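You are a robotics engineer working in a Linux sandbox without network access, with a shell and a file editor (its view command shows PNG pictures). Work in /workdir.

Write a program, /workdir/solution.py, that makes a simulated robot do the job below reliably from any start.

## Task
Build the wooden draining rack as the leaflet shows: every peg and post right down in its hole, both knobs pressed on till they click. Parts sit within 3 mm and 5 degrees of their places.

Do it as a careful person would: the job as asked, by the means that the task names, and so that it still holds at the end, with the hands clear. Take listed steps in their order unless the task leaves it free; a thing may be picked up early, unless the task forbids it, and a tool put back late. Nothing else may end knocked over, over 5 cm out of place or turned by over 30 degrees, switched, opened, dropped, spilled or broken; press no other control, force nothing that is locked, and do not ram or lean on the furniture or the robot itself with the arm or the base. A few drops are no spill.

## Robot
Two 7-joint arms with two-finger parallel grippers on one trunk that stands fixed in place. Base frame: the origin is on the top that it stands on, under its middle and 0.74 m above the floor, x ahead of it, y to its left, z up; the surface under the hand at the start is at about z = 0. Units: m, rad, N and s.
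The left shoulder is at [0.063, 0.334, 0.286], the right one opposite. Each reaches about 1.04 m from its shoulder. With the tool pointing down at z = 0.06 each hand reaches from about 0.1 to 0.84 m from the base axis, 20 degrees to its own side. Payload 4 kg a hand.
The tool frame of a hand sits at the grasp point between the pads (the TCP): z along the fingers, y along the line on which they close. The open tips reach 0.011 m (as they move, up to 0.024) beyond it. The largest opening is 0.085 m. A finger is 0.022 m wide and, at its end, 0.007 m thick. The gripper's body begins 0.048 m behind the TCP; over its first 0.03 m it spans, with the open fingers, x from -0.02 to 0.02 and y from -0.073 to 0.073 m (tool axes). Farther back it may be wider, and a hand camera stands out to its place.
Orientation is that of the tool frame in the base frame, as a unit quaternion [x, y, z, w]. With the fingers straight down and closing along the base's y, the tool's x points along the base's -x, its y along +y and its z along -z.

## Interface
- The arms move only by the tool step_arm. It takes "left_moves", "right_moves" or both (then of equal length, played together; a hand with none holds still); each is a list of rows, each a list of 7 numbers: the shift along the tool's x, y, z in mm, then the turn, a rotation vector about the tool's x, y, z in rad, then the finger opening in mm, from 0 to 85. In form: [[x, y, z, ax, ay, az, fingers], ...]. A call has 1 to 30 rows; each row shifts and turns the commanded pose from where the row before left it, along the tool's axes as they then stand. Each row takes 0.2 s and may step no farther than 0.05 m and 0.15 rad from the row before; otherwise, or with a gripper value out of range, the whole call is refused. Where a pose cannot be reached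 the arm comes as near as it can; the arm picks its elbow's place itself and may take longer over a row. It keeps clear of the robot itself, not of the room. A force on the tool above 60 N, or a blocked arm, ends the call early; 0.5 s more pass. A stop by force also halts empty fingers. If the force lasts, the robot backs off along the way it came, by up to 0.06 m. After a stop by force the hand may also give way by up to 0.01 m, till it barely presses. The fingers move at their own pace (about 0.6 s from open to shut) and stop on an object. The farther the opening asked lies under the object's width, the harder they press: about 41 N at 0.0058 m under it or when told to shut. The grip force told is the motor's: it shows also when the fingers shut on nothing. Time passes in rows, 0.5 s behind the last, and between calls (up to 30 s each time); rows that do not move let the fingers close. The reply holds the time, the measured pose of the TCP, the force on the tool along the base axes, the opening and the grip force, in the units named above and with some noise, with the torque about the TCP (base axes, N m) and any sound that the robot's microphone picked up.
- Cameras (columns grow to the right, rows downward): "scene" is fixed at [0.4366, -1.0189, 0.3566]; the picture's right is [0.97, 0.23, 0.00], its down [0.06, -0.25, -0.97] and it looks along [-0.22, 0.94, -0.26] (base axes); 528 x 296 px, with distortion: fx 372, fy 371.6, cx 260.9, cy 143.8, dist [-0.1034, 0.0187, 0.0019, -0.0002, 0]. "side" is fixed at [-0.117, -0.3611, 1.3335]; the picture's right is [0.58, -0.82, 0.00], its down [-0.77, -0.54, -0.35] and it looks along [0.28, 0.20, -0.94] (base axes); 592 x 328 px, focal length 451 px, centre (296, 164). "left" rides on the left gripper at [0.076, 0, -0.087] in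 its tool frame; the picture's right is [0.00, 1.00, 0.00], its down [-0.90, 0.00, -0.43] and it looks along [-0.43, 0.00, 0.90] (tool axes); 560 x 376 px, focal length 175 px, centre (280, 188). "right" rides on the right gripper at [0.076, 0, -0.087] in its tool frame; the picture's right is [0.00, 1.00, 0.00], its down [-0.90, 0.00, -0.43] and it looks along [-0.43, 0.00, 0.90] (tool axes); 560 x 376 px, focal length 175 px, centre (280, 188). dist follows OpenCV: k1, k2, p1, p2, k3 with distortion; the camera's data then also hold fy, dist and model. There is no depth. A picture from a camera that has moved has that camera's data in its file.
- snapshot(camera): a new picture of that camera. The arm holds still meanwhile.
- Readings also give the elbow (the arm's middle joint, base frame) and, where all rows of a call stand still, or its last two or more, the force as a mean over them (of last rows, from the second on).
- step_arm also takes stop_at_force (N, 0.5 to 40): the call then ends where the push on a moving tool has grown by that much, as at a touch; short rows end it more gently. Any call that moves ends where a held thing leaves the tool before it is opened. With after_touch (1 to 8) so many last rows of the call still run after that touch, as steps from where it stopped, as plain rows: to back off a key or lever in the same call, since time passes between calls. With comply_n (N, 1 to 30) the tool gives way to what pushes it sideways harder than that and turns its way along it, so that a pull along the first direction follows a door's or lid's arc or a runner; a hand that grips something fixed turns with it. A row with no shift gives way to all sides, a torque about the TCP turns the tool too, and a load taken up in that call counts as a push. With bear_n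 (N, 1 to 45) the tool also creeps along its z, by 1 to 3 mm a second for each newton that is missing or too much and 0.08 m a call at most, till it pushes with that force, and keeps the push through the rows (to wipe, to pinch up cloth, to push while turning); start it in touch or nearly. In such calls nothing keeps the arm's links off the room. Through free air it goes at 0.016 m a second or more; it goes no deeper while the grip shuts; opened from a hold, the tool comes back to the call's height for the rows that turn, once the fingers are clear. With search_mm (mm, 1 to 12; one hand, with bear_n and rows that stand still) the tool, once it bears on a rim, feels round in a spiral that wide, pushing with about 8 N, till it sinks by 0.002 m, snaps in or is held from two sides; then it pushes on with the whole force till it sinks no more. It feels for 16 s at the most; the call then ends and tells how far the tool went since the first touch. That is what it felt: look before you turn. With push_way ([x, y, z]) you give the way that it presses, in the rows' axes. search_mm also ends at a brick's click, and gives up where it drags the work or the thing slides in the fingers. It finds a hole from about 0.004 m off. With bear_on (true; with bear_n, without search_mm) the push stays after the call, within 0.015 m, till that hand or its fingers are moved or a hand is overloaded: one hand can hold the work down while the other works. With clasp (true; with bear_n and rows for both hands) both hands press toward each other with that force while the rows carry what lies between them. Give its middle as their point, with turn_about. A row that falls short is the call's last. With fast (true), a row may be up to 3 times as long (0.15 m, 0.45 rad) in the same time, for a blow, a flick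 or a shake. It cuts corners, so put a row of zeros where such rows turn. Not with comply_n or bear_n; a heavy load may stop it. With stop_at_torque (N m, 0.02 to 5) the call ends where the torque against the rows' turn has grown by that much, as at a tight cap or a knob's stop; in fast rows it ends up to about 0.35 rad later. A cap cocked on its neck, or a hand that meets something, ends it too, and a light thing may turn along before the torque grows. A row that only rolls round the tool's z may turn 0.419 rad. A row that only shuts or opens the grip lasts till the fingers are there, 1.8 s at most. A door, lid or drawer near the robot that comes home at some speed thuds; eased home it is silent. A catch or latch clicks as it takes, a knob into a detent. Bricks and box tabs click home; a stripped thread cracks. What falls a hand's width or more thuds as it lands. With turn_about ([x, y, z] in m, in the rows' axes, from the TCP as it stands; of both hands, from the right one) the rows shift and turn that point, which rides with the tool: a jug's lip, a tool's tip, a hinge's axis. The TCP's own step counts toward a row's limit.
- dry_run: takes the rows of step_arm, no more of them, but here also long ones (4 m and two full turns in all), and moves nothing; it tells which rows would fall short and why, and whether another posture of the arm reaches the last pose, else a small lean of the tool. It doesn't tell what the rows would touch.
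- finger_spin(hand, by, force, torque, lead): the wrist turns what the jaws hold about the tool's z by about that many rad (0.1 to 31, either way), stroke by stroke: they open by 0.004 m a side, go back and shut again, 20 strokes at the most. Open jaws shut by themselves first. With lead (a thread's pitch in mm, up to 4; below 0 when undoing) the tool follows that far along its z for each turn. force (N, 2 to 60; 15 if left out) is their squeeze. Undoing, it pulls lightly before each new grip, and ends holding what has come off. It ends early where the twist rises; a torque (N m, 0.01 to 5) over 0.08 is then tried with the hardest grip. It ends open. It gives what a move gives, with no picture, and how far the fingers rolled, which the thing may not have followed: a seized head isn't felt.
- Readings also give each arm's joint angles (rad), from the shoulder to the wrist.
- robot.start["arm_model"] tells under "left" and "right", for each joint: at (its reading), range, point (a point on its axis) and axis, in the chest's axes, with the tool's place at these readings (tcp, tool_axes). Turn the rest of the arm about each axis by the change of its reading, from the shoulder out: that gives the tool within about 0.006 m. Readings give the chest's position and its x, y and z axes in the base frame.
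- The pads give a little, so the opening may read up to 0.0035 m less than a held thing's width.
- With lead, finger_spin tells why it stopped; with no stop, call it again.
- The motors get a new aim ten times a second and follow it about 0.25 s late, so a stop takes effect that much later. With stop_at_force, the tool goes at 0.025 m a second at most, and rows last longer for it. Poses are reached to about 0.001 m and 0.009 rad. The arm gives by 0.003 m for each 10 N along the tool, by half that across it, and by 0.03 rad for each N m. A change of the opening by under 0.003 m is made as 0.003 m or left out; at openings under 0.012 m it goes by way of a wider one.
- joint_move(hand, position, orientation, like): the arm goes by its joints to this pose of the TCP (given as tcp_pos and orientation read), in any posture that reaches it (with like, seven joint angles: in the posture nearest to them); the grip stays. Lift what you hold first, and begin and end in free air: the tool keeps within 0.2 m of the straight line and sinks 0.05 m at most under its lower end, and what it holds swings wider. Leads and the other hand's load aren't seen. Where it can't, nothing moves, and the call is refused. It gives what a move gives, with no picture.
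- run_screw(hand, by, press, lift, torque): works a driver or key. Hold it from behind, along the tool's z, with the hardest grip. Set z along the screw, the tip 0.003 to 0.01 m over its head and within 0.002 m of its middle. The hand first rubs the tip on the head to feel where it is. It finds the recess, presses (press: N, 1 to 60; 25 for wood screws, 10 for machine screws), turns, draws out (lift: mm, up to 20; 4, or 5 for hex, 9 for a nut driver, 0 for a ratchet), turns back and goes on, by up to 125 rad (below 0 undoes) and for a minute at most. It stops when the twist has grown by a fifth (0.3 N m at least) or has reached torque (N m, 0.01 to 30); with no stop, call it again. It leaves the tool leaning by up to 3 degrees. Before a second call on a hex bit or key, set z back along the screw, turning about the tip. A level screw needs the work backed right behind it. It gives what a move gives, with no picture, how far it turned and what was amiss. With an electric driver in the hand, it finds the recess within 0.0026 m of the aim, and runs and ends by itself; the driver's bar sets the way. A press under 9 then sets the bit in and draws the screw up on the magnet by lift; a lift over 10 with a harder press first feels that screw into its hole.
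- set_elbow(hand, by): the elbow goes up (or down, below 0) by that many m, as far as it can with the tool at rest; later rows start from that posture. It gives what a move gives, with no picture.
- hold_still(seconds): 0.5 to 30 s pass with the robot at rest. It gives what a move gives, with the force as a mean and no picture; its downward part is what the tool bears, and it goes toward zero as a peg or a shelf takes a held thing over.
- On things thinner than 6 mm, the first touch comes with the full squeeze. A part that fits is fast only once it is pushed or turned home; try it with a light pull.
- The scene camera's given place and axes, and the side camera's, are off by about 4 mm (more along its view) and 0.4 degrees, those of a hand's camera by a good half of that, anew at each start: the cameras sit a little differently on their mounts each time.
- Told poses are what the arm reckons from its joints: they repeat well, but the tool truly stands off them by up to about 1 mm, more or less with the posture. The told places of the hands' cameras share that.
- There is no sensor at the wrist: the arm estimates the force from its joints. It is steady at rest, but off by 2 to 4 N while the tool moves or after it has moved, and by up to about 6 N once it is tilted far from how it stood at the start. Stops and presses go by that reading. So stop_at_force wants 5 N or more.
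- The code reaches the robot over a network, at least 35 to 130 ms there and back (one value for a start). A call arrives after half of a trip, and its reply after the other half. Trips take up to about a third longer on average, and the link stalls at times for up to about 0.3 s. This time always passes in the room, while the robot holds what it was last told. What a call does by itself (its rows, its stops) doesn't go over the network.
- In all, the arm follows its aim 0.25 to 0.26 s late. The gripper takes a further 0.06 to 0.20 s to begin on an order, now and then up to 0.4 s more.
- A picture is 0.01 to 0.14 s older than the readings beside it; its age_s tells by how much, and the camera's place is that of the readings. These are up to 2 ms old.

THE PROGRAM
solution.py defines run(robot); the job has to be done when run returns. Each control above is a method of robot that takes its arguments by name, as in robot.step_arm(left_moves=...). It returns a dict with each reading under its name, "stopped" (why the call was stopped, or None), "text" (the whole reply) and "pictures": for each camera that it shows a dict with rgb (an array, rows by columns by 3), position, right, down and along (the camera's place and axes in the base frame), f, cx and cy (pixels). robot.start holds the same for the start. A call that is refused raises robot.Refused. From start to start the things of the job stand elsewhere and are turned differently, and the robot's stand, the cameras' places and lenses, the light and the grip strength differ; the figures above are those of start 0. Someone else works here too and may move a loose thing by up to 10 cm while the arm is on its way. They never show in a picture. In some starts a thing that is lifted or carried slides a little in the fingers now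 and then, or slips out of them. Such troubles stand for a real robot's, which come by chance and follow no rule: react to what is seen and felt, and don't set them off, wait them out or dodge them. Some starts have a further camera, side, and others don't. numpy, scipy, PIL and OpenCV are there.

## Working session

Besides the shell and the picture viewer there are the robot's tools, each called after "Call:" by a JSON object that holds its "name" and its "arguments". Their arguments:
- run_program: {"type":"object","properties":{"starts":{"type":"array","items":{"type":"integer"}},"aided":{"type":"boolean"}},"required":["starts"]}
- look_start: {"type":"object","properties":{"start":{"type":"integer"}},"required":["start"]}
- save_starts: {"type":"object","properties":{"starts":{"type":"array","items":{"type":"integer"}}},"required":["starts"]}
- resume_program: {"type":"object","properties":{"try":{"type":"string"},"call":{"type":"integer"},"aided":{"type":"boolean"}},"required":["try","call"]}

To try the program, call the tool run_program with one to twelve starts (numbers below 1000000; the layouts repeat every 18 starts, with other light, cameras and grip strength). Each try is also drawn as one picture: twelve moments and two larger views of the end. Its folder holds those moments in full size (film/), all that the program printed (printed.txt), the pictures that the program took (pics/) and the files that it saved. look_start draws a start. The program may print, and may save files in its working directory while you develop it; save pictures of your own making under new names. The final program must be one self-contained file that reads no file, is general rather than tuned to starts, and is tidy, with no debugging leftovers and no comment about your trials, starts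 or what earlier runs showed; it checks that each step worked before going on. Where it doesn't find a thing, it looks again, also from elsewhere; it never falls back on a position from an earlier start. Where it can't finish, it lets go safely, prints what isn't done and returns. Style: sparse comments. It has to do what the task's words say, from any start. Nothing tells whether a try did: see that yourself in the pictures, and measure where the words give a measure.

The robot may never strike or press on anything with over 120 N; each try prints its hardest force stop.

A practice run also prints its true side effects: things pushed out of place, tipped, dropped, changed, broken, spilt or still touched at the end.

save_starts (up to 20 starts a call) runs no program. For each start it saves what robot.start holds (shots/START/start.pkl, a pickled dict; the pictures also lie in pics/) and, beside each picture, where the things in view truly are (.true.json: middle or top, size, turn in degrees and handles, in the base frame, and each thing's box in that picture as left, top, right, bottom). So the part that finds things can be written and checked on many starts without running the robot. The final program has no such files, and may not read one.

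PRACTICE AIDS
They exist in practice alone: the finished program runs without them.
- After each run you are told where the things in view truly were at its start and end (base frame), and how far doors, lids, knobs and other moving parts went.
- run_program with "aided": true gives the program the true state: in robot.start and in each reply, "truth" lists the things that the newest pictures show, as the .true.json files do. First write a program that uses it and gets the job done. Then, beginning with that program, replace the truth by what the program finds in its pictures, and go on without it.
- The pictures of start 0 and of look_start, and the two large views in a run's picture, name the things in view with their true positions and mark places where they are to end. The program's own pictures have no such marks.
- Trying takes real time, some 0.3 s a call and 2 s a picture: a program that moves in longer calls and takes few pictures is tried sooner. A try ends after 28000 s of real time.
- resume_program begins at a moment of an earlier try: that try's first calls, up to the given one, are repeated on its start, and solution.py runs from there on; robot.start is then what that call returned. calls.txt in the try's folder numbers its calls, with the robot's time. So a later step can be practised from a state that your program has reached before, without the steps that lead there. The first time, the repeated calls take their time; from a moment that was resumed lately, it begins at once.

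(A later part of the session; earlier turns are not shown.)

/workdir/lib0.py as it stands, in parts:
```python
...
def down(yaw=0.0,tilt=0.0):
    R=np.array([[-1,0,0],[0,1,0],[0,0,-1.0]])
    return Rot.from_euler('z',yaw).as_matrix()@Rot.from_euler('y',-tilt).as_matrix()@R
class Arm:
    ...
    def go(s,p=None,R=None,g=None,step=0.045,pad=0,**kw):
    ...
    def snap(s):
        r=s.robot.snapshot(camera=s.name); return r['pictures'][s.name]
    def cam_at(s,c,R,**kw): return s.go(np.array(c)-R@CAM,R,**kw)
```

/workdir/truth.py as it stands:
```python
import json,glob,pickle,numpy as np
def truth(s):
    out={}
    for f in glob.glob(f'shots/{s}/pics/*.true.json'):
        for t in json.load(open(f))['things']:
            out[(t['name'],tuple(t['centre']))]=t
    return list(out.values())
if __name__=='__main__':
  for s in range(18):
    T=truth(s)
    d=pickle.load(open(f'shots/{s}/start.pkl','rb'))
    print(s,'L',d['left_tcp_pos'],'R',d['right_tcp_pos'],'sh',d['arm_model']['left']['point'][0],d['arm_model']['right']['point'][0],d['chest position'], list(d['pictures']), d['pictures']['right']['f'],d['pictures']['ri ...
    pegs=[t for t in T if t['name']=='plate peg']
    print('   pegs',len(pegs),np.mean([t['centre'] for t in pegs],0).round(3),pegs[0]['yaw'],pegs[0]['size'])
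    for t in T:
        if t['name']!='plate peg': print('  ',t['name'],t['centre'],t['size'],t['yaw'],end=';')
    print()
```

Call:
{"name": "run_program", "arguments": {"starts": [5], "aided": true}}

```text
start 5: the program ran to its end; ended at 23 s after 26 calls; force stops 0; side effects: none; picture: runs/003_start5/film.png
truly, at the start (base frame, m): rack base middle [0.203, -0.006, 0.015], turned -90.0 degrees; plate peg middle [0.129, 0.218, 0.056], turned -96.0 degrees; plate peg middle [0.134, 0.263, 0.056], turned -96.0 degrees; plate peg middle [0.174, 0.213, 0.056], turned -96.0 degrees; plate peg middle [0.179, 0.258, 0.056], turned -96.0 degrees; plate peg middle [0.219, 0.209, 0.056], turned -96.0 degrees; plate peg middle [0.223, 0.253, 0.056], turned -96.0 degrees; plate peg middle [0.264, 0.204, 0.056], turned -96.0 degrees; plate peg middle [0.268, 0.249, 0.056], turned -96.0 degrees; rail post middle [0.308, 0.199, 0.089], turned -96.0 degrees; rail post middle [0.313, 0.244, 0.089], turned -96.0 degrees; cloth rail middle [0.368, -0.065, 0.007], turned 84.0 degrees; cutlery pot middle [0.019, -0.094, 0.048], turned 105.0 degrees; rail knob middle [0.237, -0.241, 0.013], turned 124.0 degrees; rail knob middle [0.018, -0.241, 0.013], turned -47.0 degrees; rack leaflet middle [0.537, 0.01, 0.133], turned -90.0 degrees
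truly, at the end (base frame, m): rack base middle [0.203, -0.006, 0.015], turned -90.0 degrees; plate peg middle [0.129, 0.218, 0.056], turned -96.0 degrees; plate peg middle [0.134, 0.263, 0.056], turned -96.0 degrees; plate peg middle [0.174, 0.213, 0.056], turned -96.0 degrees; plate peg middle [0.179, 0.258, 0.056], turned -96.0 degrees; plate peg middle [0.219, 0.209, 0.056], turned -96.0 degrees; plate peg middle [0.223, 0.253, 0.056], turned -96.0 degrees; plate peg middle [0.264, 0.204, 0.056], turned -96.0 degrees; plate peg middle [0.268, 0.249, 0.056], turned -96.0 degrees; rail post middle [0.308, 0.199, 0.089], turned -96.0 degrees; rail post middle [0.313, 0.244, 0.089], turned -96.0 degrees; cloth rail middle [0.368, -0.065, 0.007], turned 84.0 degrees; cutlery pot middle [0.019, -0.094, 0.048], turned 105.0 degrees; rail knob middle [0.237, -0.241, 0.013], turned 124.0 degrees; rail knob middle [0.018, -0.241, 0.013], turned -47.0 degrees; peg holder middle [0.221, 0.231, 0.012], turned -96.0 degrees
 0.161], 'yaw': -96.0, 'tilt': 0, 'foot_top_z': [0.008, 0.169]}, {'name': 'cloth rail', 'centre': [0.368, -0.065, 0.007], 'size': [0.292, 0.024, 0.014], 'yaw': 84.0, 'tilt': 0, 'foot_top_z': [0.0, 0.014]}, {'name': 'cutlery pot', 'centre': [0.019, -0.094, 0.048], 'size': [0.055, 0.055, 0.095], 'yaw': 105.0, 'tilt': 0, 'foot_top_z': [0.0, 0.095]}, {'name': 'rail knob', 'centre': [0.237, -0.241, 0.013], 'size': [0.024, 0.023, 0.025], 'yaw': 124.0, 'tilt': 0, 'foot_top_z': [0.0, 0.025]}, {'name': 'rail knob', 'centre': [0.018, -0.241, 0.013], 'size': [0.024, 0.023, 0.025], 'yaw': -47.0, 'tilt': 0, 'foot_top_z': [0.0, 0.025]}, {'name': 'rack leaflet', 'centre': [0.537, 0.01, 0.133], 'size': [0.42, 0.193, 0.265], 'yaw': -90.0, 'tilt': 0, 'foot_top_z': [0.0, 0.265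]}]}
right t=2.9 to [0.5272 0.11   0.2923] err [ 0.5 -0.7 -0.5] rot [-0.0019  0.0034 -0.0006] F [ 0.7  2.7 -1.1] gap 0.0853 0.0 stop None []
right t=4.3 to [0.5272 0.01   0.2923] err [-0.4 -0.6 -0.2] rot [ 0.0032 -0.0029  0.0031] F [ 2.   2.8 -2.2] gap 0.0853 0.1 stop None []
right t=5.6 to [ 0.5272 -0.09    0.2923] err [-0.6 -1.  -0.6] rot [ 0.0032 -0.0004  0.0031] F [-0.8  1.3  0.2] gap 0.0853 0.1 stop None []
right t=7.2 to [ 0.5303 -0.09    0.2272] err [ 0.3 -0.5 -0.1] rot [-0.0011 -0.0005 -0.0026] F [ 0.6  4.  -1. ] gap 0.0853 0.1 stop None []
right t=8.5 to [0.5303 0.01   0.2272] err [-0.7  0.2 -0.7] rot [-0.0029 -0.0005 -0.0034] F [ 0.5  4.  -2. ] gap 0.0853 0.0 stop None []
right t=9.9 to [0.5303 0.11   0.2272] err [ 0.4 -0.1 -0.5] rot [-0.004  -0.0005 -0.006 ] F [ 1.1  1.6 -1.8] gap 0.0853 0.0 stop None []
right t=11.8 to [0.4  0.11 0.28] err [ 1.  -0.6  0.2] rot [-0.004  0.002  0.002] F [ 2.3  0.9 -0.7] gap 0.0853 0.1 stop None []
right t=13.6 to [0.256 0.    0.243] err [-0.2 -0.6  0.2] rot [0.    0.002 0.   ] F [2.5 1.5 0.7] gap 0.0853 0.1 stop None []
right t=14.9 to [0.256 0.    0.113] err [ 0.2 -0.7  0.1] rot [-0.004  0.004  0.   ] F [-0.6  3.6 -0.3] gap 0.0853 0.0 stop None []
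right t=16.3 to [ 0.256 -0.09   0.073] err [-0.8 -0.1  0.4] rot [0.002 0.004 0.   ] F [1.  2.2 0.4] gap 0.0853 0.1 stop None []
right t=18.0 to [ 0.286 -0.241  0.073] err [-0.8 -0.4 -0.1] rot [0.002 0.004 0.   ] F [ 0.6  2.1 -0.1] gap 0.0853 0.1 stop None []
right t=19.5 to [ 0.286 -0.241  0.243] err [-0.4 -0.2  0.4] rot [ 0.002 -0.002  0.   ] F [0.2 1.4 0.3] gap 0.0853 0.1 stop None []
right t=23.1 to [0.296 0.22  0.243] err [ 1.  -0.6  0.7] rot [-0.002  0.002  0.   ] F [-0.8  2.  -1. ] gap 0.0853 0.1 stop None []
```

```bash
cd /workdir; ls runs/003_start5 runs/003_start5/pics; head -c 2500 runs/003_start5/printed.txt; cat runs/003_start5/calls.txt | head; python3 -c "
import cv2,glob,numpy as np
fs=sorted(glob.glob('runs/003_start5/pics/*right.png'));print(fs)
"
```

```text
runs/003_start5:
calls.txt
film
film.png
pics
printed.txt
solution.py

runs/003_start5/pics:
000_left.json
000_left.png
000_right.json
000_right.png
000_scene.json
000_scene.png
000_side.json
000_side.png
002_right.json
002_right.png
004_right.json
004_right.png
006_right.json
006_right.png
009_right.json
009_right.png
011_right.json
011_right.png
013_right.json
013_right.png
015_right.json
015_right.png
019_right.json
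019_right.png
021_right.json
021_right.png
023_right.json
023_right.png
026_right.json
026_right.png
030_right.json
030_right.png
right t=1.6 to [0.4722 0.01   0.2423] err [-0.8  0.   0.1] rot [0.0013 0.0015 0.0025] F [ 0.2  3.  -0.8] gap 0.0853 0.0 stop None []
clock: 1.6
left_tcp_pos: [0.4332, 0.5954, 0.2697]
left_orientation: [0.0, 1.0, 0.0, 0.0]
left_wrist_force: [-0.7, 0.1, 0.0]
left_moment: [0.0, -0.1, 0.0]
left_finger_gap: 0.0853
left_gripper_force: 0.0
left_joint angles: [-0.354, 0.394, 0.393, 1.506, -0.155, 1.271, -2.375]
left_elbow: [0.212, 0.3921, 0.673]
right_tcp_pos: [0.4714, 0.01, 0.2424]
right_orientation: [-0.001, 0.954, 0.001, 0.3]
right_wrist_force: [0.2, 3.0, -0.8]
right_moment: [-0.39, 0.18, -0.15]
right_finger_gap: 0.0853
right_gripper_force: 0.0
right_joint angles: [1.152, 0.379, 0.257, 1.813, 0.637, 0.675, 1.765]
right_elbow: [0.1291, -0.189, 0.676]
right joints allow a turn about the tool's z of: [6.283, -1.396]
chest position: [-0.0001, 0.0001, 0.2858]
chest axes: [[1.0, 0.0, 0.0], [0.0, 1.0, 0.0], [0.0, 0.0, 1.0]]
{'stopped': None, 'clock': 1.6, 'left_tcp_pos': [0.4332, 0.5954, 0.2697], 'left_orientation': [0.0, 1.0, 0.0, 0.0], 'left_wrist_force': [-0.7, 0.1, 0.0], 'left_moment': [0.0, -0.1, 0.0], 'left_finger_gap': 0.0853, 'left_gripper_force': 0.0, 'left_joint angles': [-0.354, 0.394, 0.393, 1.506, -0.155, 1.271, -2.375], 'left_elbow': [0.212, 0.3921, 0.673], 'right_tcp_pos': [0.4714, 0.01, 0.2424], 'right_orientation': [-0.001, 0.954, 0.001, 0.3], 'right_wrist_force': [0.2, 3.0, -0.8], 'right_moment': [-0.39, 0.18, -0.15], 'right_finger_gap': 0.0853, 'right_gripper_force': 0.0, 'right_joint angles': [1.152, 0.379, 0.257, 1.813, 0.637, 0.675, 1.765], 'right_elbow': [0.1291, -0.189, 0.676], "right joints allow a turn about the tool's z of": [6.283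, -1.396], 'chest position': [-0.0001, 0.0001, 0.2858], 'chest axes': [[1.0, 0.0, 0.0], [0.0, 1.0, 0.0], [0.0, 0.0, 1.0]], 'truth': [{'name': 'rack base', 'centre': [0.203, -0.006, 0.015], 'size': [0.3, 0.144, 0.03], 'yaw': -90.0, 'tilt': 0, 'foot_top_z': [0.0, 0.03]}, {'name': 'plate peg', 'centre': [0.129, 0.218, 0.056], 'size': [0.012, 0.012, 0.095], 'yaw': -96.0, 'tilt': 0, 'foot_top_z': [0.008, 0.103]}, {'name': 'plate peg', 'centre': [0.134, 0.263, 0.056], 'size': [0.012, 0.012, 0.095], 'yaw': -96.0, 'tilt': 0, 'foot_top_z': [0.008, 0.103]}, {'name': 'plate peg', 'centre': [0.174, 0.213, 0.056], 'size': [0.012, 0.012, 0.095], 'yaw': -96.0, 'tilt': 0, 'foot_top_z': [0.008, 0.103]}, {'name': 'plate peg', 'centre': [0.179, 0.258, 0.056], 'size': [0.012, 0.012, 0.095], 'yaw': -96.0, 'tilt': 0, 'foot_top_z': [0.001 1.6 s step_arm
2 1.7 s snapshot
3 2.9 s step_arm
4 3.0 s snapshot
5 4.3 s step_arm
6 4.4 s snapshot
7 5.6 s step_arm
8 5.7 s snapshot
9 7.2 s step_arm
10 7.3 s snapshot
['runs/003_start5/pics/000_right.png', 'runs/003_start5/pics/002_right.png', 'runs/003_start5/pics/004_right.png', 'runs/003_start5/pics/006_right.png', 'runs/003_start5/pics/009_right.png', 'runs/003_start5/pics/011_right.png', 'runs/003_start5/pics/013_right.png', 'runs/003_start5/pics/015_right.png', 'runs/003_start5/pics/019_right.png', 'runs/003_start5/pics/021_right.png', 'runs/003_start5/pics/023_right.png', 'runs/003_start5/pics/026_right.png', 'runs/003_start5/pics/030_right.png']
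```

```bash
cd /workdir; cat > mos.py <<'E'
import cv2,sys,numpy as np
def mos(fs,out,cols=2,scale=1.5,rot=False,crop=None):
    ims=[]
    for f in fs:
        im=cv2.imread(f) if isinstance(f,str) else f
        if crop: im=im[crop[1]:crop[3],crop[0]:crop[2]]
        if rot: im=im[::-1,::-1]
        im=cv2.resize(im,None,fx=scale,fy=scale,interpolation=cv2.INTER_CUBIC)
        if isinstance(f,str): cv2.putText(im,f.split('/')[-1][:-4],(4,16),0,0.5,(0,255,255),1)
        ims.append(im)
    h=max(i.shape[0] for i in ims);w=max(i.shape[1] for i in ims)
    ims=[cv2.copyMakeBorder(i,0,h-i.shape[0],0,w-i.shape[1],0) for i in ims]
    while len(ims)%cols: ims.append(np.zeros_like(ims[0]))
    cv2.imwrite(out,np.vstack([np.hstack(ims[i:i+cols]) for i in range(0,len(ims),cols)]))
E
python3 -c "
from mos import *
p='runs/003_start5/pics/%03d_right.png'
mos([p%i for i in (4,9,11,15)],'viz/a.png',2,2.2,True,(80,0,480,240))
mos([p%i for i in (19,23,26,30)],'viz/b.png',2,1.6)
"
```

```text
(no output)
```

View /workdir/viz/a.png

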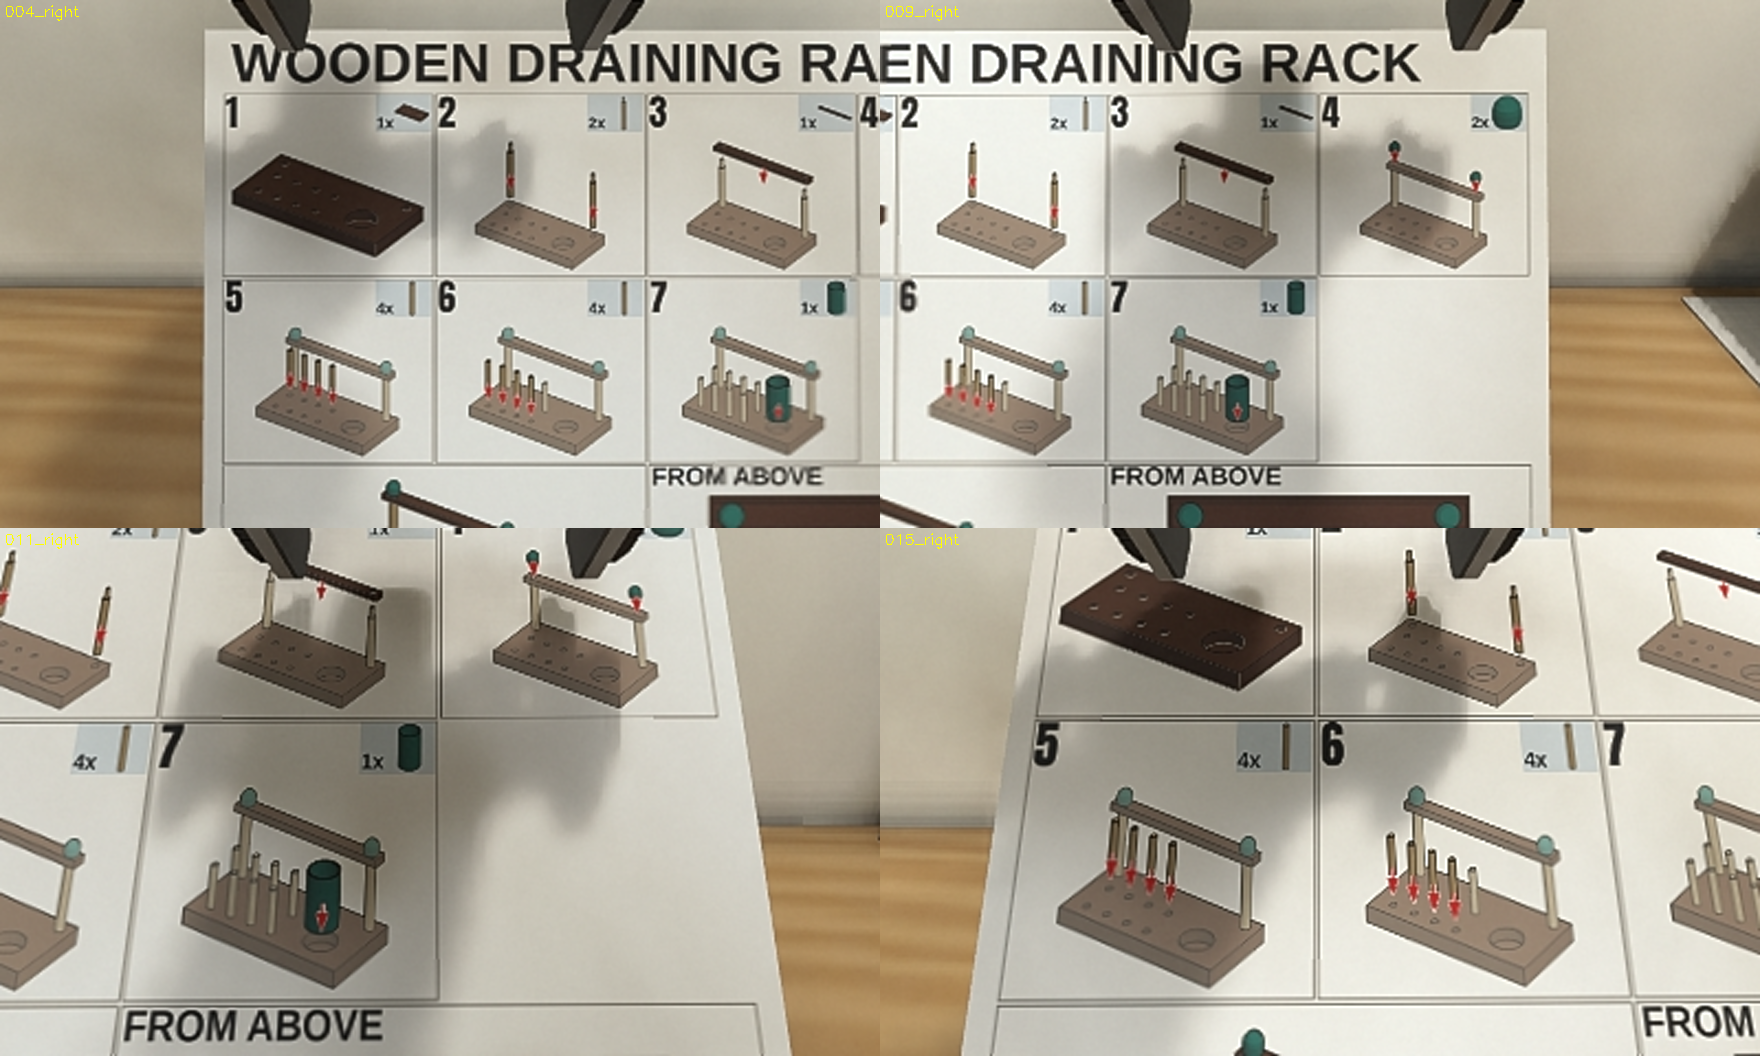

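View /workdir/viz/b.png

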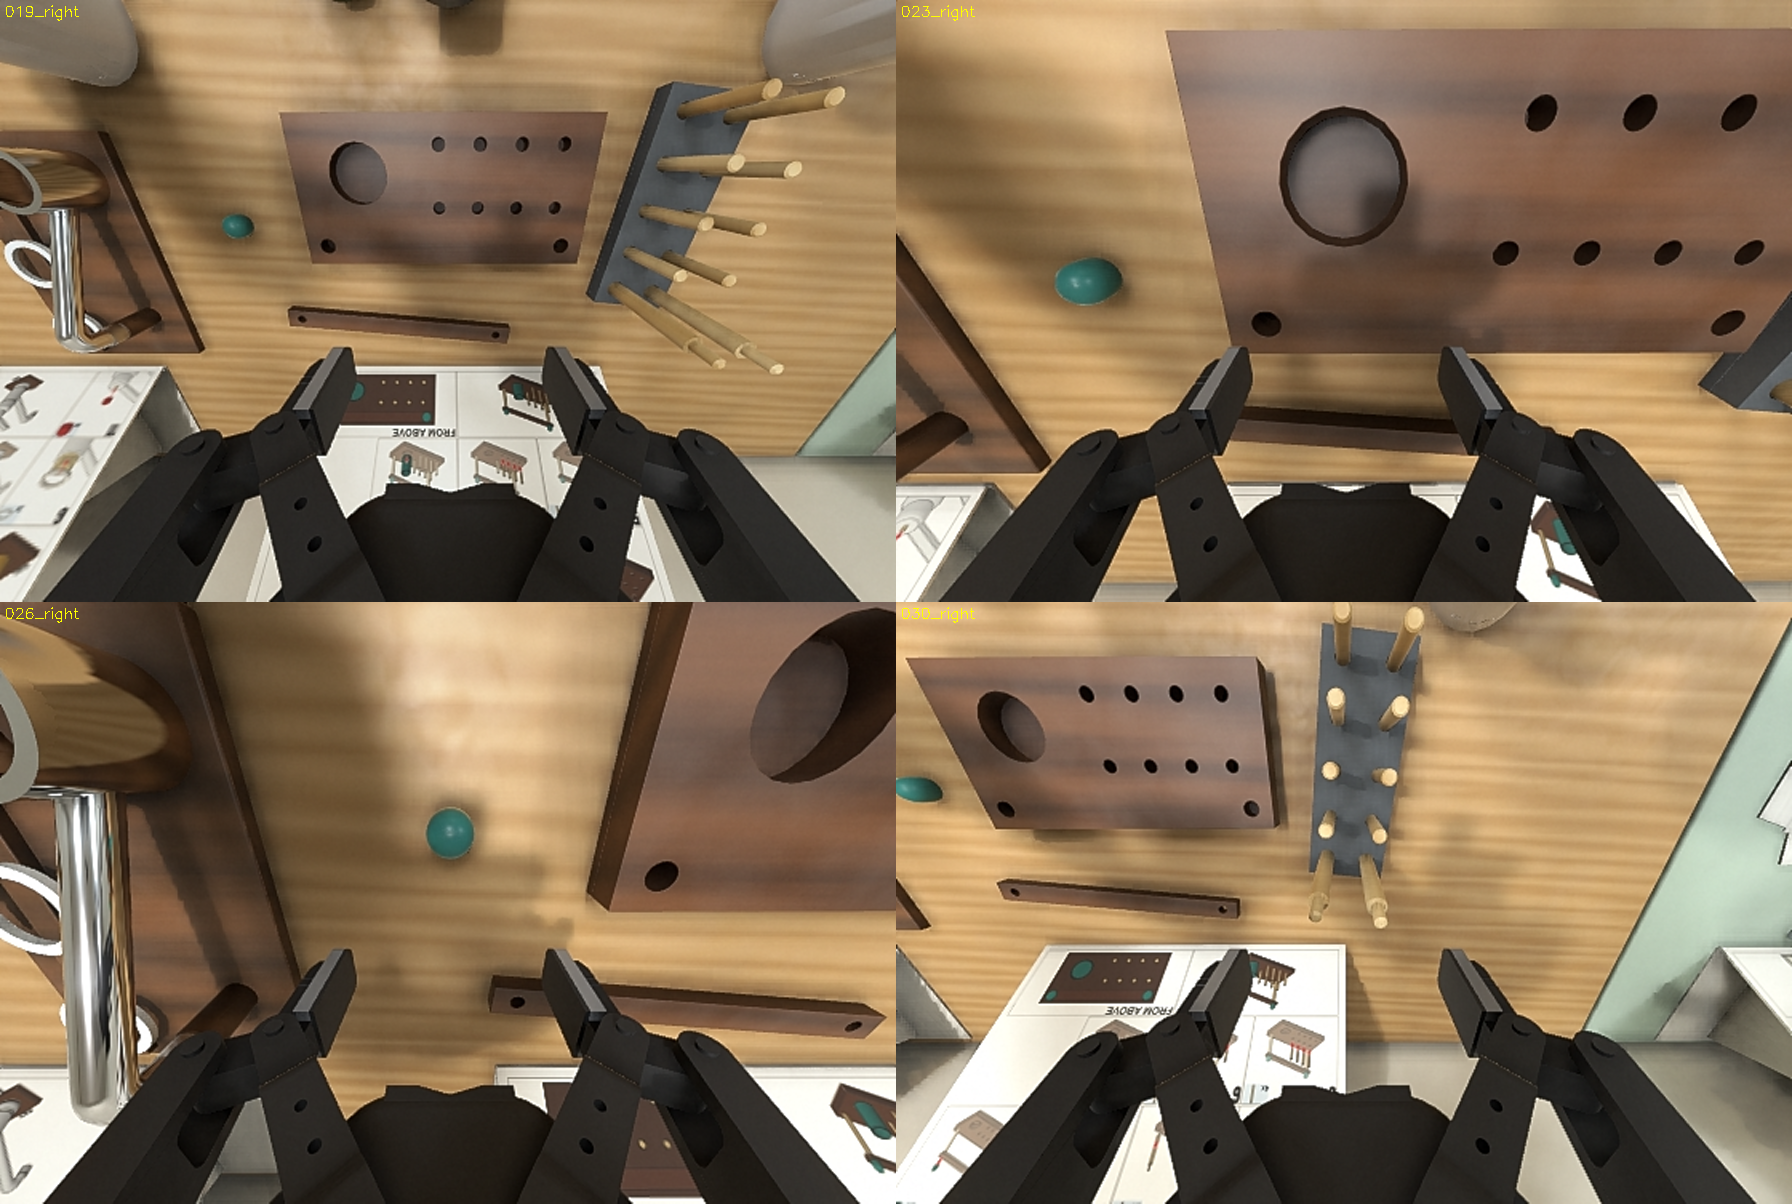

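```bash
cd /workdir; cat > cam.py <<'E'
import cv2,json,numpy as np
def load(f):
    d=json.load(open(f[:-4]+'.json')); d={k:(np.array(v) if isinstance(v,list) else v) for k,v in d.items()}
    d['rgb']=cv2.imread(f)[:,:,::-1].copy(); return d
def proj(c,P):
    d=np.asarray(P,float)-c['position']; z=d@c['along']
    return np.stack([c['cx']+c['f']*(d@c['right'])/z,c['cy']+c['f']*(d@c['down'])/z],-1)
def rect(c,x0,x1,y0,y1,z,res=0.0005):
    X,Y=np.meshgrid(np.arange(x1,x0,-res),np.arange(y1,y0,-res),indexing='ij')
    uv=proj(c,np.stack([X,Y,np.full_like(X,z)],-1)).astype(np.float32)-0.5
    return cv2.remap(c['rgb'],uv[...,0],uv[...,1],cv2.INTER_CUBIC)
def back(c,uv,z):
    uv=np.asarray(uv,float); d=c['along']+((uv[...,:1]-c['cx'])*c['right']+(uv[...,1:]-c['cy'])*c['down'])/c['f']
    return c['position']+d*((z-c['position'][2])/d[...,2:])
E
python3 -c "
from cam import *
from scipy import ndimage as N
for i in (19,21,23,30):
    c=load('runs/003_start5/pics/%03d_right.png'%i)
    im=rect(c,0.113,0.293,-0.176,0.164,0.03,0.00025)
    g=cv2.cvtColor(im,cv2.COLOR_RGB2GRAY).astype(float)
    bg=cv2.medianBlur(g.astype(np.uint8),151)
    m=g<0.62*bg
    l,n=N.label(m)
    print(i)
    for k in range(1,n+1):
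        mm=N.binary_fill_holes(l==k); a=mm.sum()
        if a>800:
            r,cc=N.center_of_mass(mm); x=0.293-r*0.00025;y=0.164-cc*0.00025
            print('  u %.1f v %.1f d %.1f'%(-(y+0.006)*1000,(x-0.203)*1000,2*np.sqrt(a/np.pi)*0.25))
    if i==21: cv2.imwrite('viz/a.png',im[:,:,::-1])
"
```

```text
19
  u -142.2 v 70.6 d 10.0
  u 124.6 v 55.0 d 15.8
  u -127.4 v 54.3 d 15.6
  u 3.9 v 15.6 d 11.9
  u -75.0 v 15.3 d 12.2
  u -35.6 v 15.3 d 12.1
  u -114.6 v 15.1 d 11.9
  u 97.9 v -17.9 d 24.2
  u -74.9 v -42.0 d 12.1
  u 4.2 v -41.9 d 12.2
  u -114.6 v -42.3 d 11.9
  u -35.4 v -42.0 d 12.2
21
  u 123.4 v 54.4 d 15.7
  u -125.3 v 53.7 d 15.5
  u 4.4 v 15.3 d 12.0
  u -34.7 v 15.2 d 12.1
  u -112.5 v 14.9 d 12.0
  u -73.7 v 15.1 d 11.9
  u 94.8 v -17.5 d 31.9
  u 5.0 v -41.6 d 11.6
  u -73.5 v -41.5 d 12.2
  u -34.5 v -41.4 d 12.2
  u -112.4 v -41.6 d 12.2
23
  u 4.2 v 84.1 d 8.9
  u 23.1 v 81.5 d 16.9
  u 144.2 v 81.5 d 16.9
  u 162.8 v 84.0 d 9.0
  u 126.0 v 53.7 d 15.7
  u -121.4 v 52.9 d 15.5
  u -108.8 v 14.4 d 12.0
  u -70.0 v 14.5 d 12.1
  u -31.3 v 14.6 d 12.0
  u 7.4 v 14.7 d 12.0
  u 84.8 v -16.0 d 54.6
  u 7.5 v -41.4 d 12.2
  u -31.2 v -41.5 d 12.2
  u -70.0 v -41.6 d 12.2
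30
  u 136.5 v 70.4 d 12.3
  u -158.2 v 4.1 d 45.6
  u 120.8 v 56.3 d 15.7
  u -130.2 v 55.3 d 15.5
  u 0.4 v 16.5 d 12.0
  u -78.1 v 16.3 d 12.2
  u -38.8 v 16.4 d 12.1
  u -117.3 v 16.1 d 12.2
  u 89.3 v -17.5 d 38.2
  u -38.5 v -40.6 d 12.3
  u 0.8 v -40.5 d 12.2
  u -117.1 v -40.9 d 12.3
  u -77.8 v -40.8 d 12.3
  u 165.6 v -45.9 d 8.0
```

View /workdir/viz/a.png

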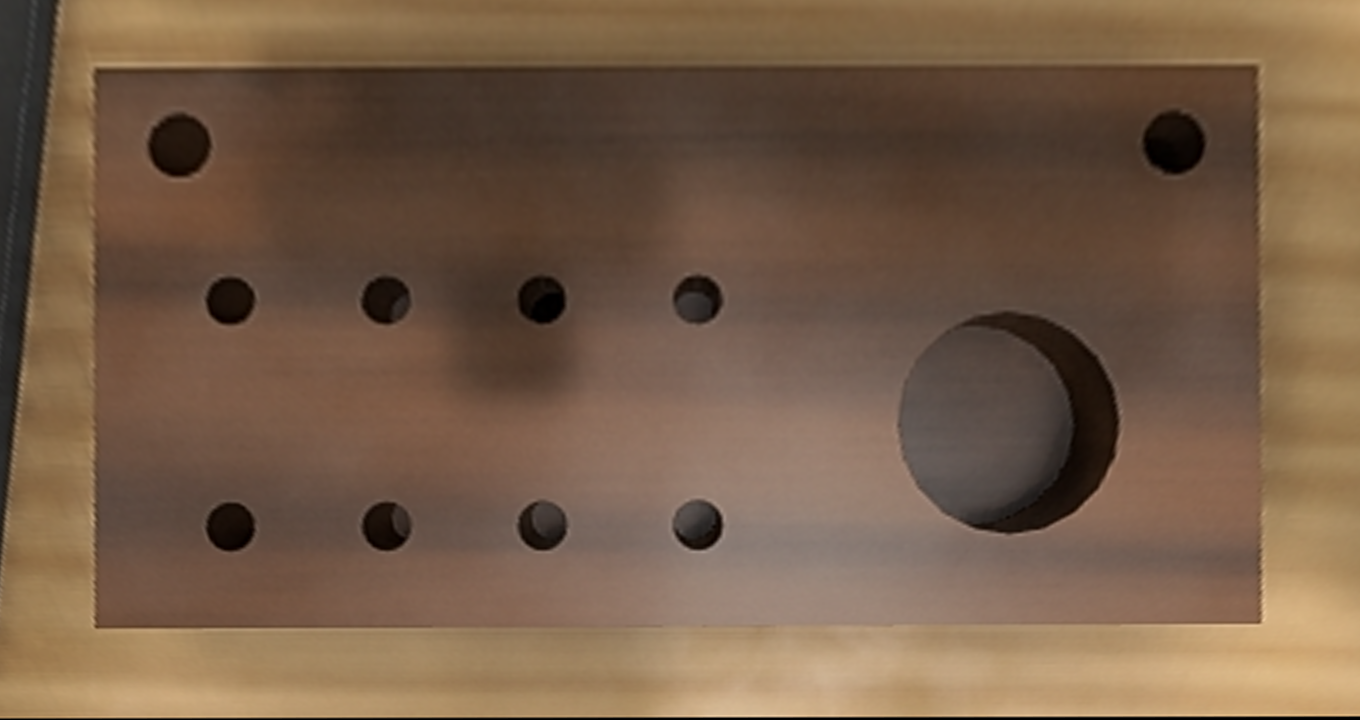

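View /workdir/runs/003_start5/film.png

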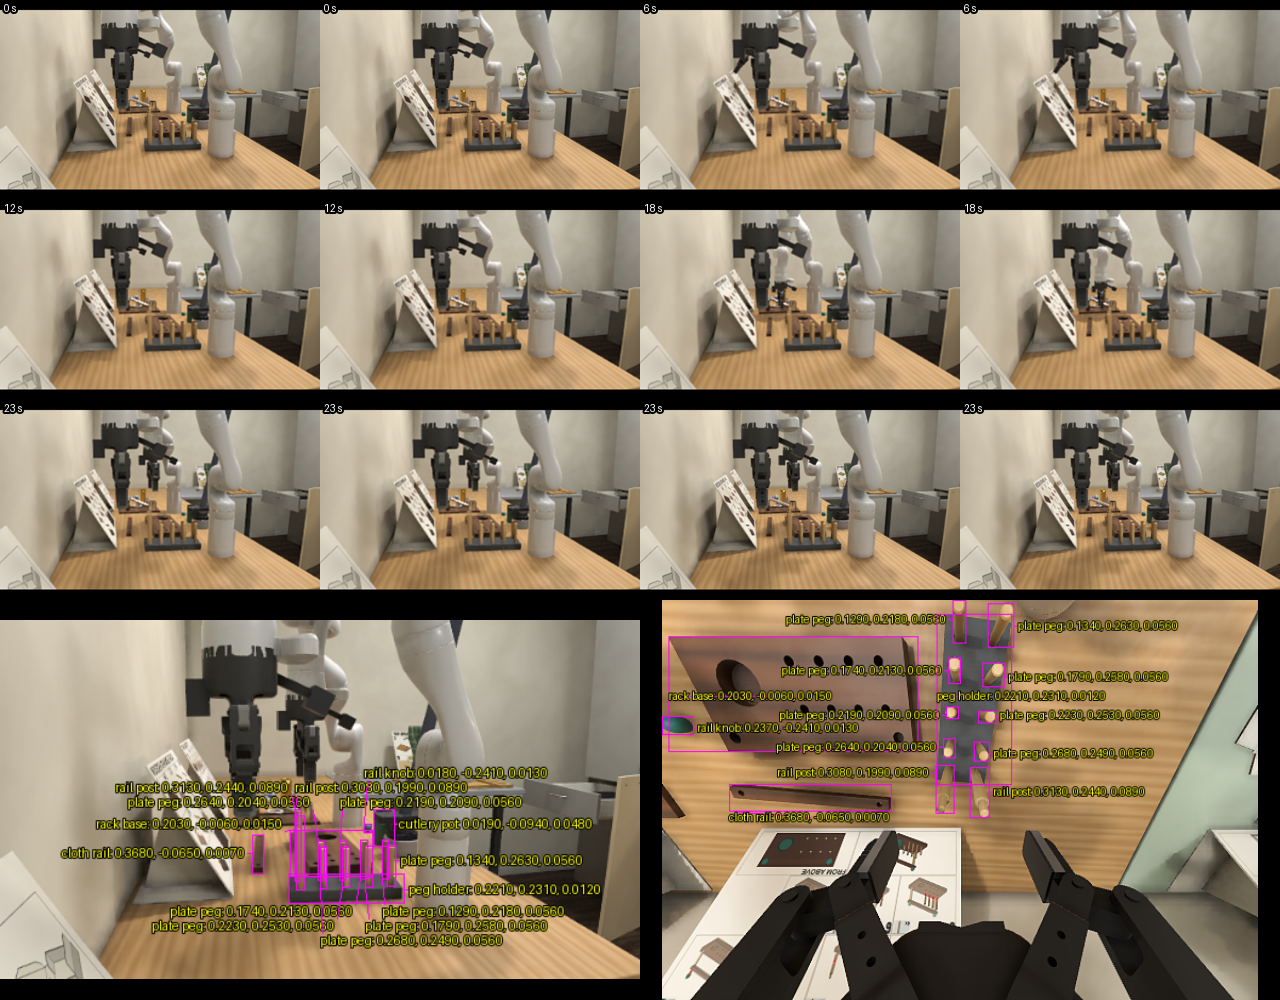

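```bash
cd /workdir; cat > exp2.py <<'E'
def run(robot):
    A=Arm(robot,'right'); L=Arm(robot,'left')
    def dry(arm,p,R):
        rv=Rot.from_matrix(arm.R.T@R).as_rotvec()
        try:
            r=robot.dry_run(**{arm.name+'_moves':[[*map(float,arm.R.T@(np.array(p)-arm.p)*1000),*map(float,rv),85]]})
            print('DRY',arm.name,p,{k:v for k,v in r.items() if k not in('pictures','truth')})
        except robot.Refused as e: print('refused',e)
    dry(A,[0.3,0,0.1],down())
    dry(A,[0.018,-0.241,0.02],down())
    dry(A,[0.15,-0.33,0.02],down())
    dry(A,[0.3,0,0.1],down(3.0))
    dry(A,[0.3,0,0.1],down(-3.0))
    dry(L,[0.018,-0.241,0.1],down())
    A.cam_at([0.27,-0.05,0.60],down())
    R0=np.array([[1,0,0],[0,0,1.0],[0,-1,0]]).T
    L.go([0.3,0.45,0.33],down())
    R0=Rot.from_euler('x',-np.pi/2).as_matrix()@down()
    print(R0)
    L.go([0.3,0.2,0.33],R0)
    L.go([0.3,-0.05,0.33],R0)
    A.cam_at([0.28,0.04,0.60],down())
    for g in (85,40,12):
        L.go(g=g,pad=4); A.snap()
    R1=R0@Rot.from_euler('z',np.pi/2).as_matrix()
    L.go(R=R1)
    for g in (85,40,12):
        r=L.go(g=g,pad=4); A.snap()
        print('POSE',L.mp.tolist(),L.mR.tolist())
E
cat lib0.py exp2.py > solution.py
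```

```text
(no output)
```

Call:
{"name": "run_program", "arguments": {"starts": [5]}}

```text
start 5: the program ran to its end; ended at 26 s after 24 calls; force stops 0; side effects: none; picture: runs/004_start5/film.png
truly, at the start (base frame, m): rack base middle [0.203, -0.006, 0.015], turned -90.0 degrees; plate peg middle [0.129, 0.218, 0.056], turned -96.0 degrees; plate peg middle [0.134, 0.263, 0.056], turned -96.0 degrees; plate peg middle [0.174, 0.213, 0.056], turned -96.0 degrees; plate peg middle [0.179, 0.258, 0.056], turned -96.0 degrees; plate peg middle [0.219, 0.209, 0.056], turned -96.0 degrees; plate peg middle [0.223, 0.253, 0.056], turned -96.0 degrees; plate peg middle [0.264, 0.204, 0.056], turned -96.0 degrees; plate peg middle [0.268, 0.249, 0.056], turned -96.0 degrees; rail post middle [0.308, 0.199, 0.089], turned -96.0 degrees; rail post middle [0.313, 0.244, 0.089], turned -96.0 degrees; cloth rail middle [0.368, -0.065, 0.007], turned 84.0 degrees; cutlery pot middle [0.019, -0.094, 0.048], turned 105.0 degrees; rail knob middle [0.237, -0.241, 0.013], turned 124.0 degrees; rail knob middle [0.018, -0.241, 0.013], turned -47.0 degrees; rack leaflet middle [0.537, 0.01, 0.133], turned -90.0 degrees
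truly, at the end (base frame, m): rack base middle [0.203, -0.006, 0.015], turned -90.0 degrees; plate peg middle [0.129, 0.218, 0.056], turned -96.0 degrees; plate peg middle [0.134, 0.263, 0.056], turned -96.0 degrees; plate peg middle [0.174, 0.213, 0.056], turned -96.0 degrees; plate peg middle [0.179, 0.258, 0.056], turned -96.0 degrees; plate peg middle [0.219, 0.209, 0.056], turned -96.0 degrees; plate peg middle [0.223, 0.253, 0.056], turned -96.0 degrees; plate peg middle [0.264, 0.204, 0.056], turned -96.0 degrees; plate peg middle [0.268, 0.249, 0.056], turned -96.0 degrees; rail post middle [0.308, 0.199, 0.089], turned -96.0 degrees; rail post middle [0.313, 0.244, 0.089], turned -96.0 degrees; cloth rail middle [0.368, -0.065, 0.007], turned 84.0 degrees; cutlery pot middle [0.019, -0.094, 0.048], turned 105.0 degrees; rail knob middle [0.237, -0.241, 0.013], turned 124.0 degrees; rail knob middle [0.018, -0.241, 0.013], turned -47.0 degrees; rack leaflet middle [0.537, 0.01, 0.133], turned -90.0 degrees
truly, parts that move: white pizza box left lid wing turns from 90 (shut) to 0 (open) degrees: 0 at the start, 0 to 0 on the way, 0 at the end
ast pose from here; it does with the tool turned by [-0.524, 0.0, 0.0] rad about the base axes)"}
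right t=2.5 to [ 0.346 -0.05   0.513] err [ 0.1 -0.9  0.4] rot [ 0.004 -0.002  0.002] F [ 0.5  2.3 -0.3] gap 0.0853 0.0 stop None []
left t=4.2 to [0.3  0.45 0.33] err [-0.4  0.1  0.2] rot [ 0.002 -0.002  0.   ] F [2.5 2.8 0.8] gap 0.0853 0.0 stop None []
[[-1.00000000e+00  0.00000000e+00  0.00000000e+00]
 [ 0.00000000e+00  2.22044605e-16 -1.00000000e+00]
 [ 0.00000000e+00 -1.00000000e+00 -2.22044605e-16]]
left t=7.3 to [0.3  0.2  0.33] err [-0.4  0.2  0.6] rot [-0.0014 -0.0014  0.0042] F [ 0.9  7.2 -0.3] gap 0.0853 0.2 stop None []
left t=9.2 to [ 0.3  -0.05  0.33] err [-0.6 -0.1  0.3] rot [-0.0014 -0.0014 -0.0042] F [1.9 5.5 0.5] gap 0.0853 0.2 stop None []
right t=10.2 to [0.356 0.04  0.513] err [ -4.1 -39.9  -1.2] rot [ 0.008 -0.002  0.   ] F [0.9 1.  0.1] gap 0.0853 0.0 stop None []
left t=11.8 to [ 0.3  -0.05  0.33] err [-0.6  0.1  0.3] rot [-0.     -0.0014 -0.0014] F [1.9 5.6 1. ] gap 0.0853 0.1 stop None []
left t=14.0 to [ 0.3  -0.05  0.33] err [-0.6  0.1  0.2] rot [-0.     -0.0014 -0.0014] F [1.9 5.5 1. ] gap 0.0403 0.0 stop None []
left t=15.9 to [ 0.3  -0.05  0.33] err [-0.6  0.1  0.2] rot [-0.     -0.0014 -0.0014] F [1.8 5.6 1. ] gap 0.0115 0.0 stop None []
left t=19.0 to [ 0.3  -0.05  0.33] err [-0.7 -0.1  0.7] rot [-0.    -0.008 -0.   ] F [2.8 6.3 0.9] gap 0.0115 0.1 stop None []
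left t=21.3 to [ 0.3  -0.05  0.33] err [-0.2  0.   0.4] rot [-0.    -0.002  0.002] F [2.  6.8 1.1] gap 0.0853 0.2 stop None []
POSE [0.2998, -0.05, 0.3304] [[0.0019999960000079975, 0.9999960000079998, 0.001999996000007942], [1.9999959999239536e-06, 0.0019999960000079975, -0.9999980000039999], [-0.9999980000039999, 0.001999996000007942, 1.999996000090487e-06]]
left t=23.4 to [ 0.3  -0.05  0.33] err [-0.2  0.   0.4] rot [-0.    -0.002  0.002] F [2.  6.8 1.1] gap 0.0397 0.1 stop None []
POSE [0.2998, -0.05, 0.3304] [[0.0019999960000079975, 0.9999960000079998, 0.001999996000007942], [1.9999959999239536e-06, 0.0019999960000079975, -0.9999980000039999], [-0.9999980000039999, 0.001999996000007942, 1.999996000090487e-06]]
left t=25.5 to [ 0.3  -0.05  0.33] err [-0.2  0.   0.4] rot [-0.    -0.002  0.002] F [1.9 6.7 1.2] gap 0.0115 0.0 stop None []
POSE [0.2998, -0.05, 0.3304] [[0.0019999960000079975, 0.9999960000079998, 0.001999996000007942], [1.9999959999239536e-06, 0.0019999960000079975, -0.9999980000039999], [-0.9999980000039999, 0.001999996000007942, 1.999996000090487e-06]]
```

Call:
{"name": "save_starts", "arguments": {"starts": [18,23,25,43,1005,999997]}}

```text
shots/18: start.pkl, pics/000_scene.true.json, pics/000_right.true.json, pics/000_left.true.json, pics/000_side.true.json
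shots/23: start.pkl, pics/000_scene.true.json, pics/000_right.true.json, pics/000_left.true.json, pics/000_side.true.json
shots/25: start.pkl, pics/000_scene.true.json, pics/000_right.true.json, pics/000_left.true.json, pics/000_side.true.json
shots/43: start.pkl, pics/000_scene.true.json, pics/000_right.true.json, pics/000_left.true.json, pics/000_side.true.json
shots/1005: start.pkl, pics/000_scene.true.json, pics/000_right.true.json, pics/000_left.true.json, pics/000_side.true.json
shots/999997: start.pkl, pics/000_scene.true.json, pics/000_right.true.json, pics/000_left.true.json, pics/000_side.true.json
```

```bash
cd /workdir; grep -a DRY runs/004_start5/printed.txt | cut -c1-900; python3 -c "
from truth import *
for s in [0,18,5,23,7,25,43,15,1005,999997%18,999997]:
    T=truth(s);d=pickle.load(open(f'shots/{s}/start.pkl','rb'))
    print(s,d['right_tcp_pos'],d['pictures']['right']['f'],[(t['centre'][:2],t['yaw']) for t in T if t['name'] in('rack base','cutlery pot','cloth rail')])
"
python3 -c "
from mos import *
import glob
fs=sorted(glob.glob('runs/004_start5/pics/*right.png'))[1:]
mos(fs,'viz/a.png',3,1.6,False,(150,0,520,240))
"
```

```text
DRY right [0.3, 0, 0.1] {'stopped': None, 'text': 'every row is in reach', 'every row is in reach': ''}
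DRY right [0.018, -0.241, 0.02] {'stopped': None, 'text': 'right hand would fall short: row 1 (row 1: joint 4 at its end (1 is at the shoulder); short by 0.177 m and 0.0 rad; no clear posture reaches the last pose from here; it does with the tool turned by [-0.524, 0.0, 0.0] rad about the base axes)', 'right hand would fall short': 'row 1 (row 1: joint 4 at its end (1 is at the shoulder); short by 0.177 m and 0.0 rad; no clear posture reaches the last pose from here; it does with the tool turned by [-0.524, 0.0, 0.0] rad about the base axes)'}
DRY right [0.15, -0.33, 0.02] {'stopped': None, 'text': 'right hand would fall short: row 1 (row 1: joint 4 at its end (1 is at the shoulder); short by 0.167 m and 0.0 rad; no clear posture reaches the last pose from here)', 'right hand would fall short': 'row 1 (row 1: joint 4 at its end (1 is at the shoulder); short by 0.167 m and 0.0 rad; no clear posture reaches the last pose from here)'}
DRY right [0.3, 0, 0.1] {'stopped': None, 'text': 'right hand would fall short: row 1 (row 1: joint 6, 7 at its end (1 is at the shoulder); short by 0.06 m and 0.977 rad; another posture of the arm reaches the last pose)', 'right hand would fall short': 'row 1 (row 1: joint 6, 7 at its end (1 is at the shoulder); short by 0.06 m and 0.977 rad; another posture of the arm reaches the last pose)'}
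DRY right [0.3, 0, 0.1] {'stopped': None, 'text': 'every row is in reach', 'every row is in reach': ''}
DRY left [0.018, -0.241, 0.1] {'stopped': None, 'text': "left hand would fall short: row 1 (row 1: the arm would meet the robot's body; short by 0.398 m and 0.0 rad; no clear posture reaches the last pose from here; it does with the tool turned by [-0.524, 0.0, 0.0] rad about the base axes)", 'left hand would fall short': "row 1 (row 1: the arm would meet the robot's body; short by 0.398 m and 0.0 rad; no clear posture reaches the last pose from here; it does with the tool turned by [-0.524, 0.0, 0.0] rad about the base axes)"}
0 [0.4006, -0.368, 0.3328] 175.0 [([0.276, -0.2], -68.0), ([0.446, -0.182], 85.0), ([0.342, -0.429], -92.0)]
18 [0.4667, -0.542, 0.3107] 175.0 [([0.276, -0.2], -68.0), ([0.446, -0.182], 85.0), ([0.342, -0.429], -92.0)]
5 [0.3724, 0.0508, 0.2687] 175.0 [([0.203, -0.006], -90.0), ([0.368, -0.065], 84.0), ([0.019, -0.094], 105.0)]
23 [0.3762, -0.0057, 0.3526] 175.0 [([0.203, -0.006], -90.0), ([0.368, -0.065], 84.0), ([0.019, -0.094], 105.0)]
7 [0.5054, -0.5049, 0.3025] 175.0 [([0.142, -0.168], 8.0), ([0.392, -0.242], -83.0), ([0.291, -0.407], 179.0)]
25 [0.3979, -0.3705, 0.2899] 175.0 [([0.142, -0.168], 8.0), ([0.392, -0.242], -83.0), ([0.291, -0.407], 179.0)]
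43 [0.4601, -0.4484, 0.304] 175.0 [([0.142, -0.168], 8.0), ([0.392, -0.242], -83.0), ([0.291, -0.407], 179.0)]
15 [0.3647, -0.0884, 0.3531] 175.0 [([0.224, -0.028], -63.0), ([0.399, -0.046], -92.0), ([0.382, -0.27], 122.0)]
1005 [0.4561, -0.0567, 0.2705] 175.0 [([0.224, -0.028], -63.0), ([0.399, -0.046], -92.0), ([0.383, -0.27], 122.0)]
7 [0.5054, -0.5049, 0.3025] 175.0 [([0.142, -0.168], 8.0), ([0.392, -0.242], -83.0), ([0.291, -0.407], 179.0)]
999997 [0.4314, -0.411, 0.3447] 175.0 [([0.142, -0.168], 8.0), ([0.392, -0.242], -83.0), ([0.291, -0.407], 179.0)]
```

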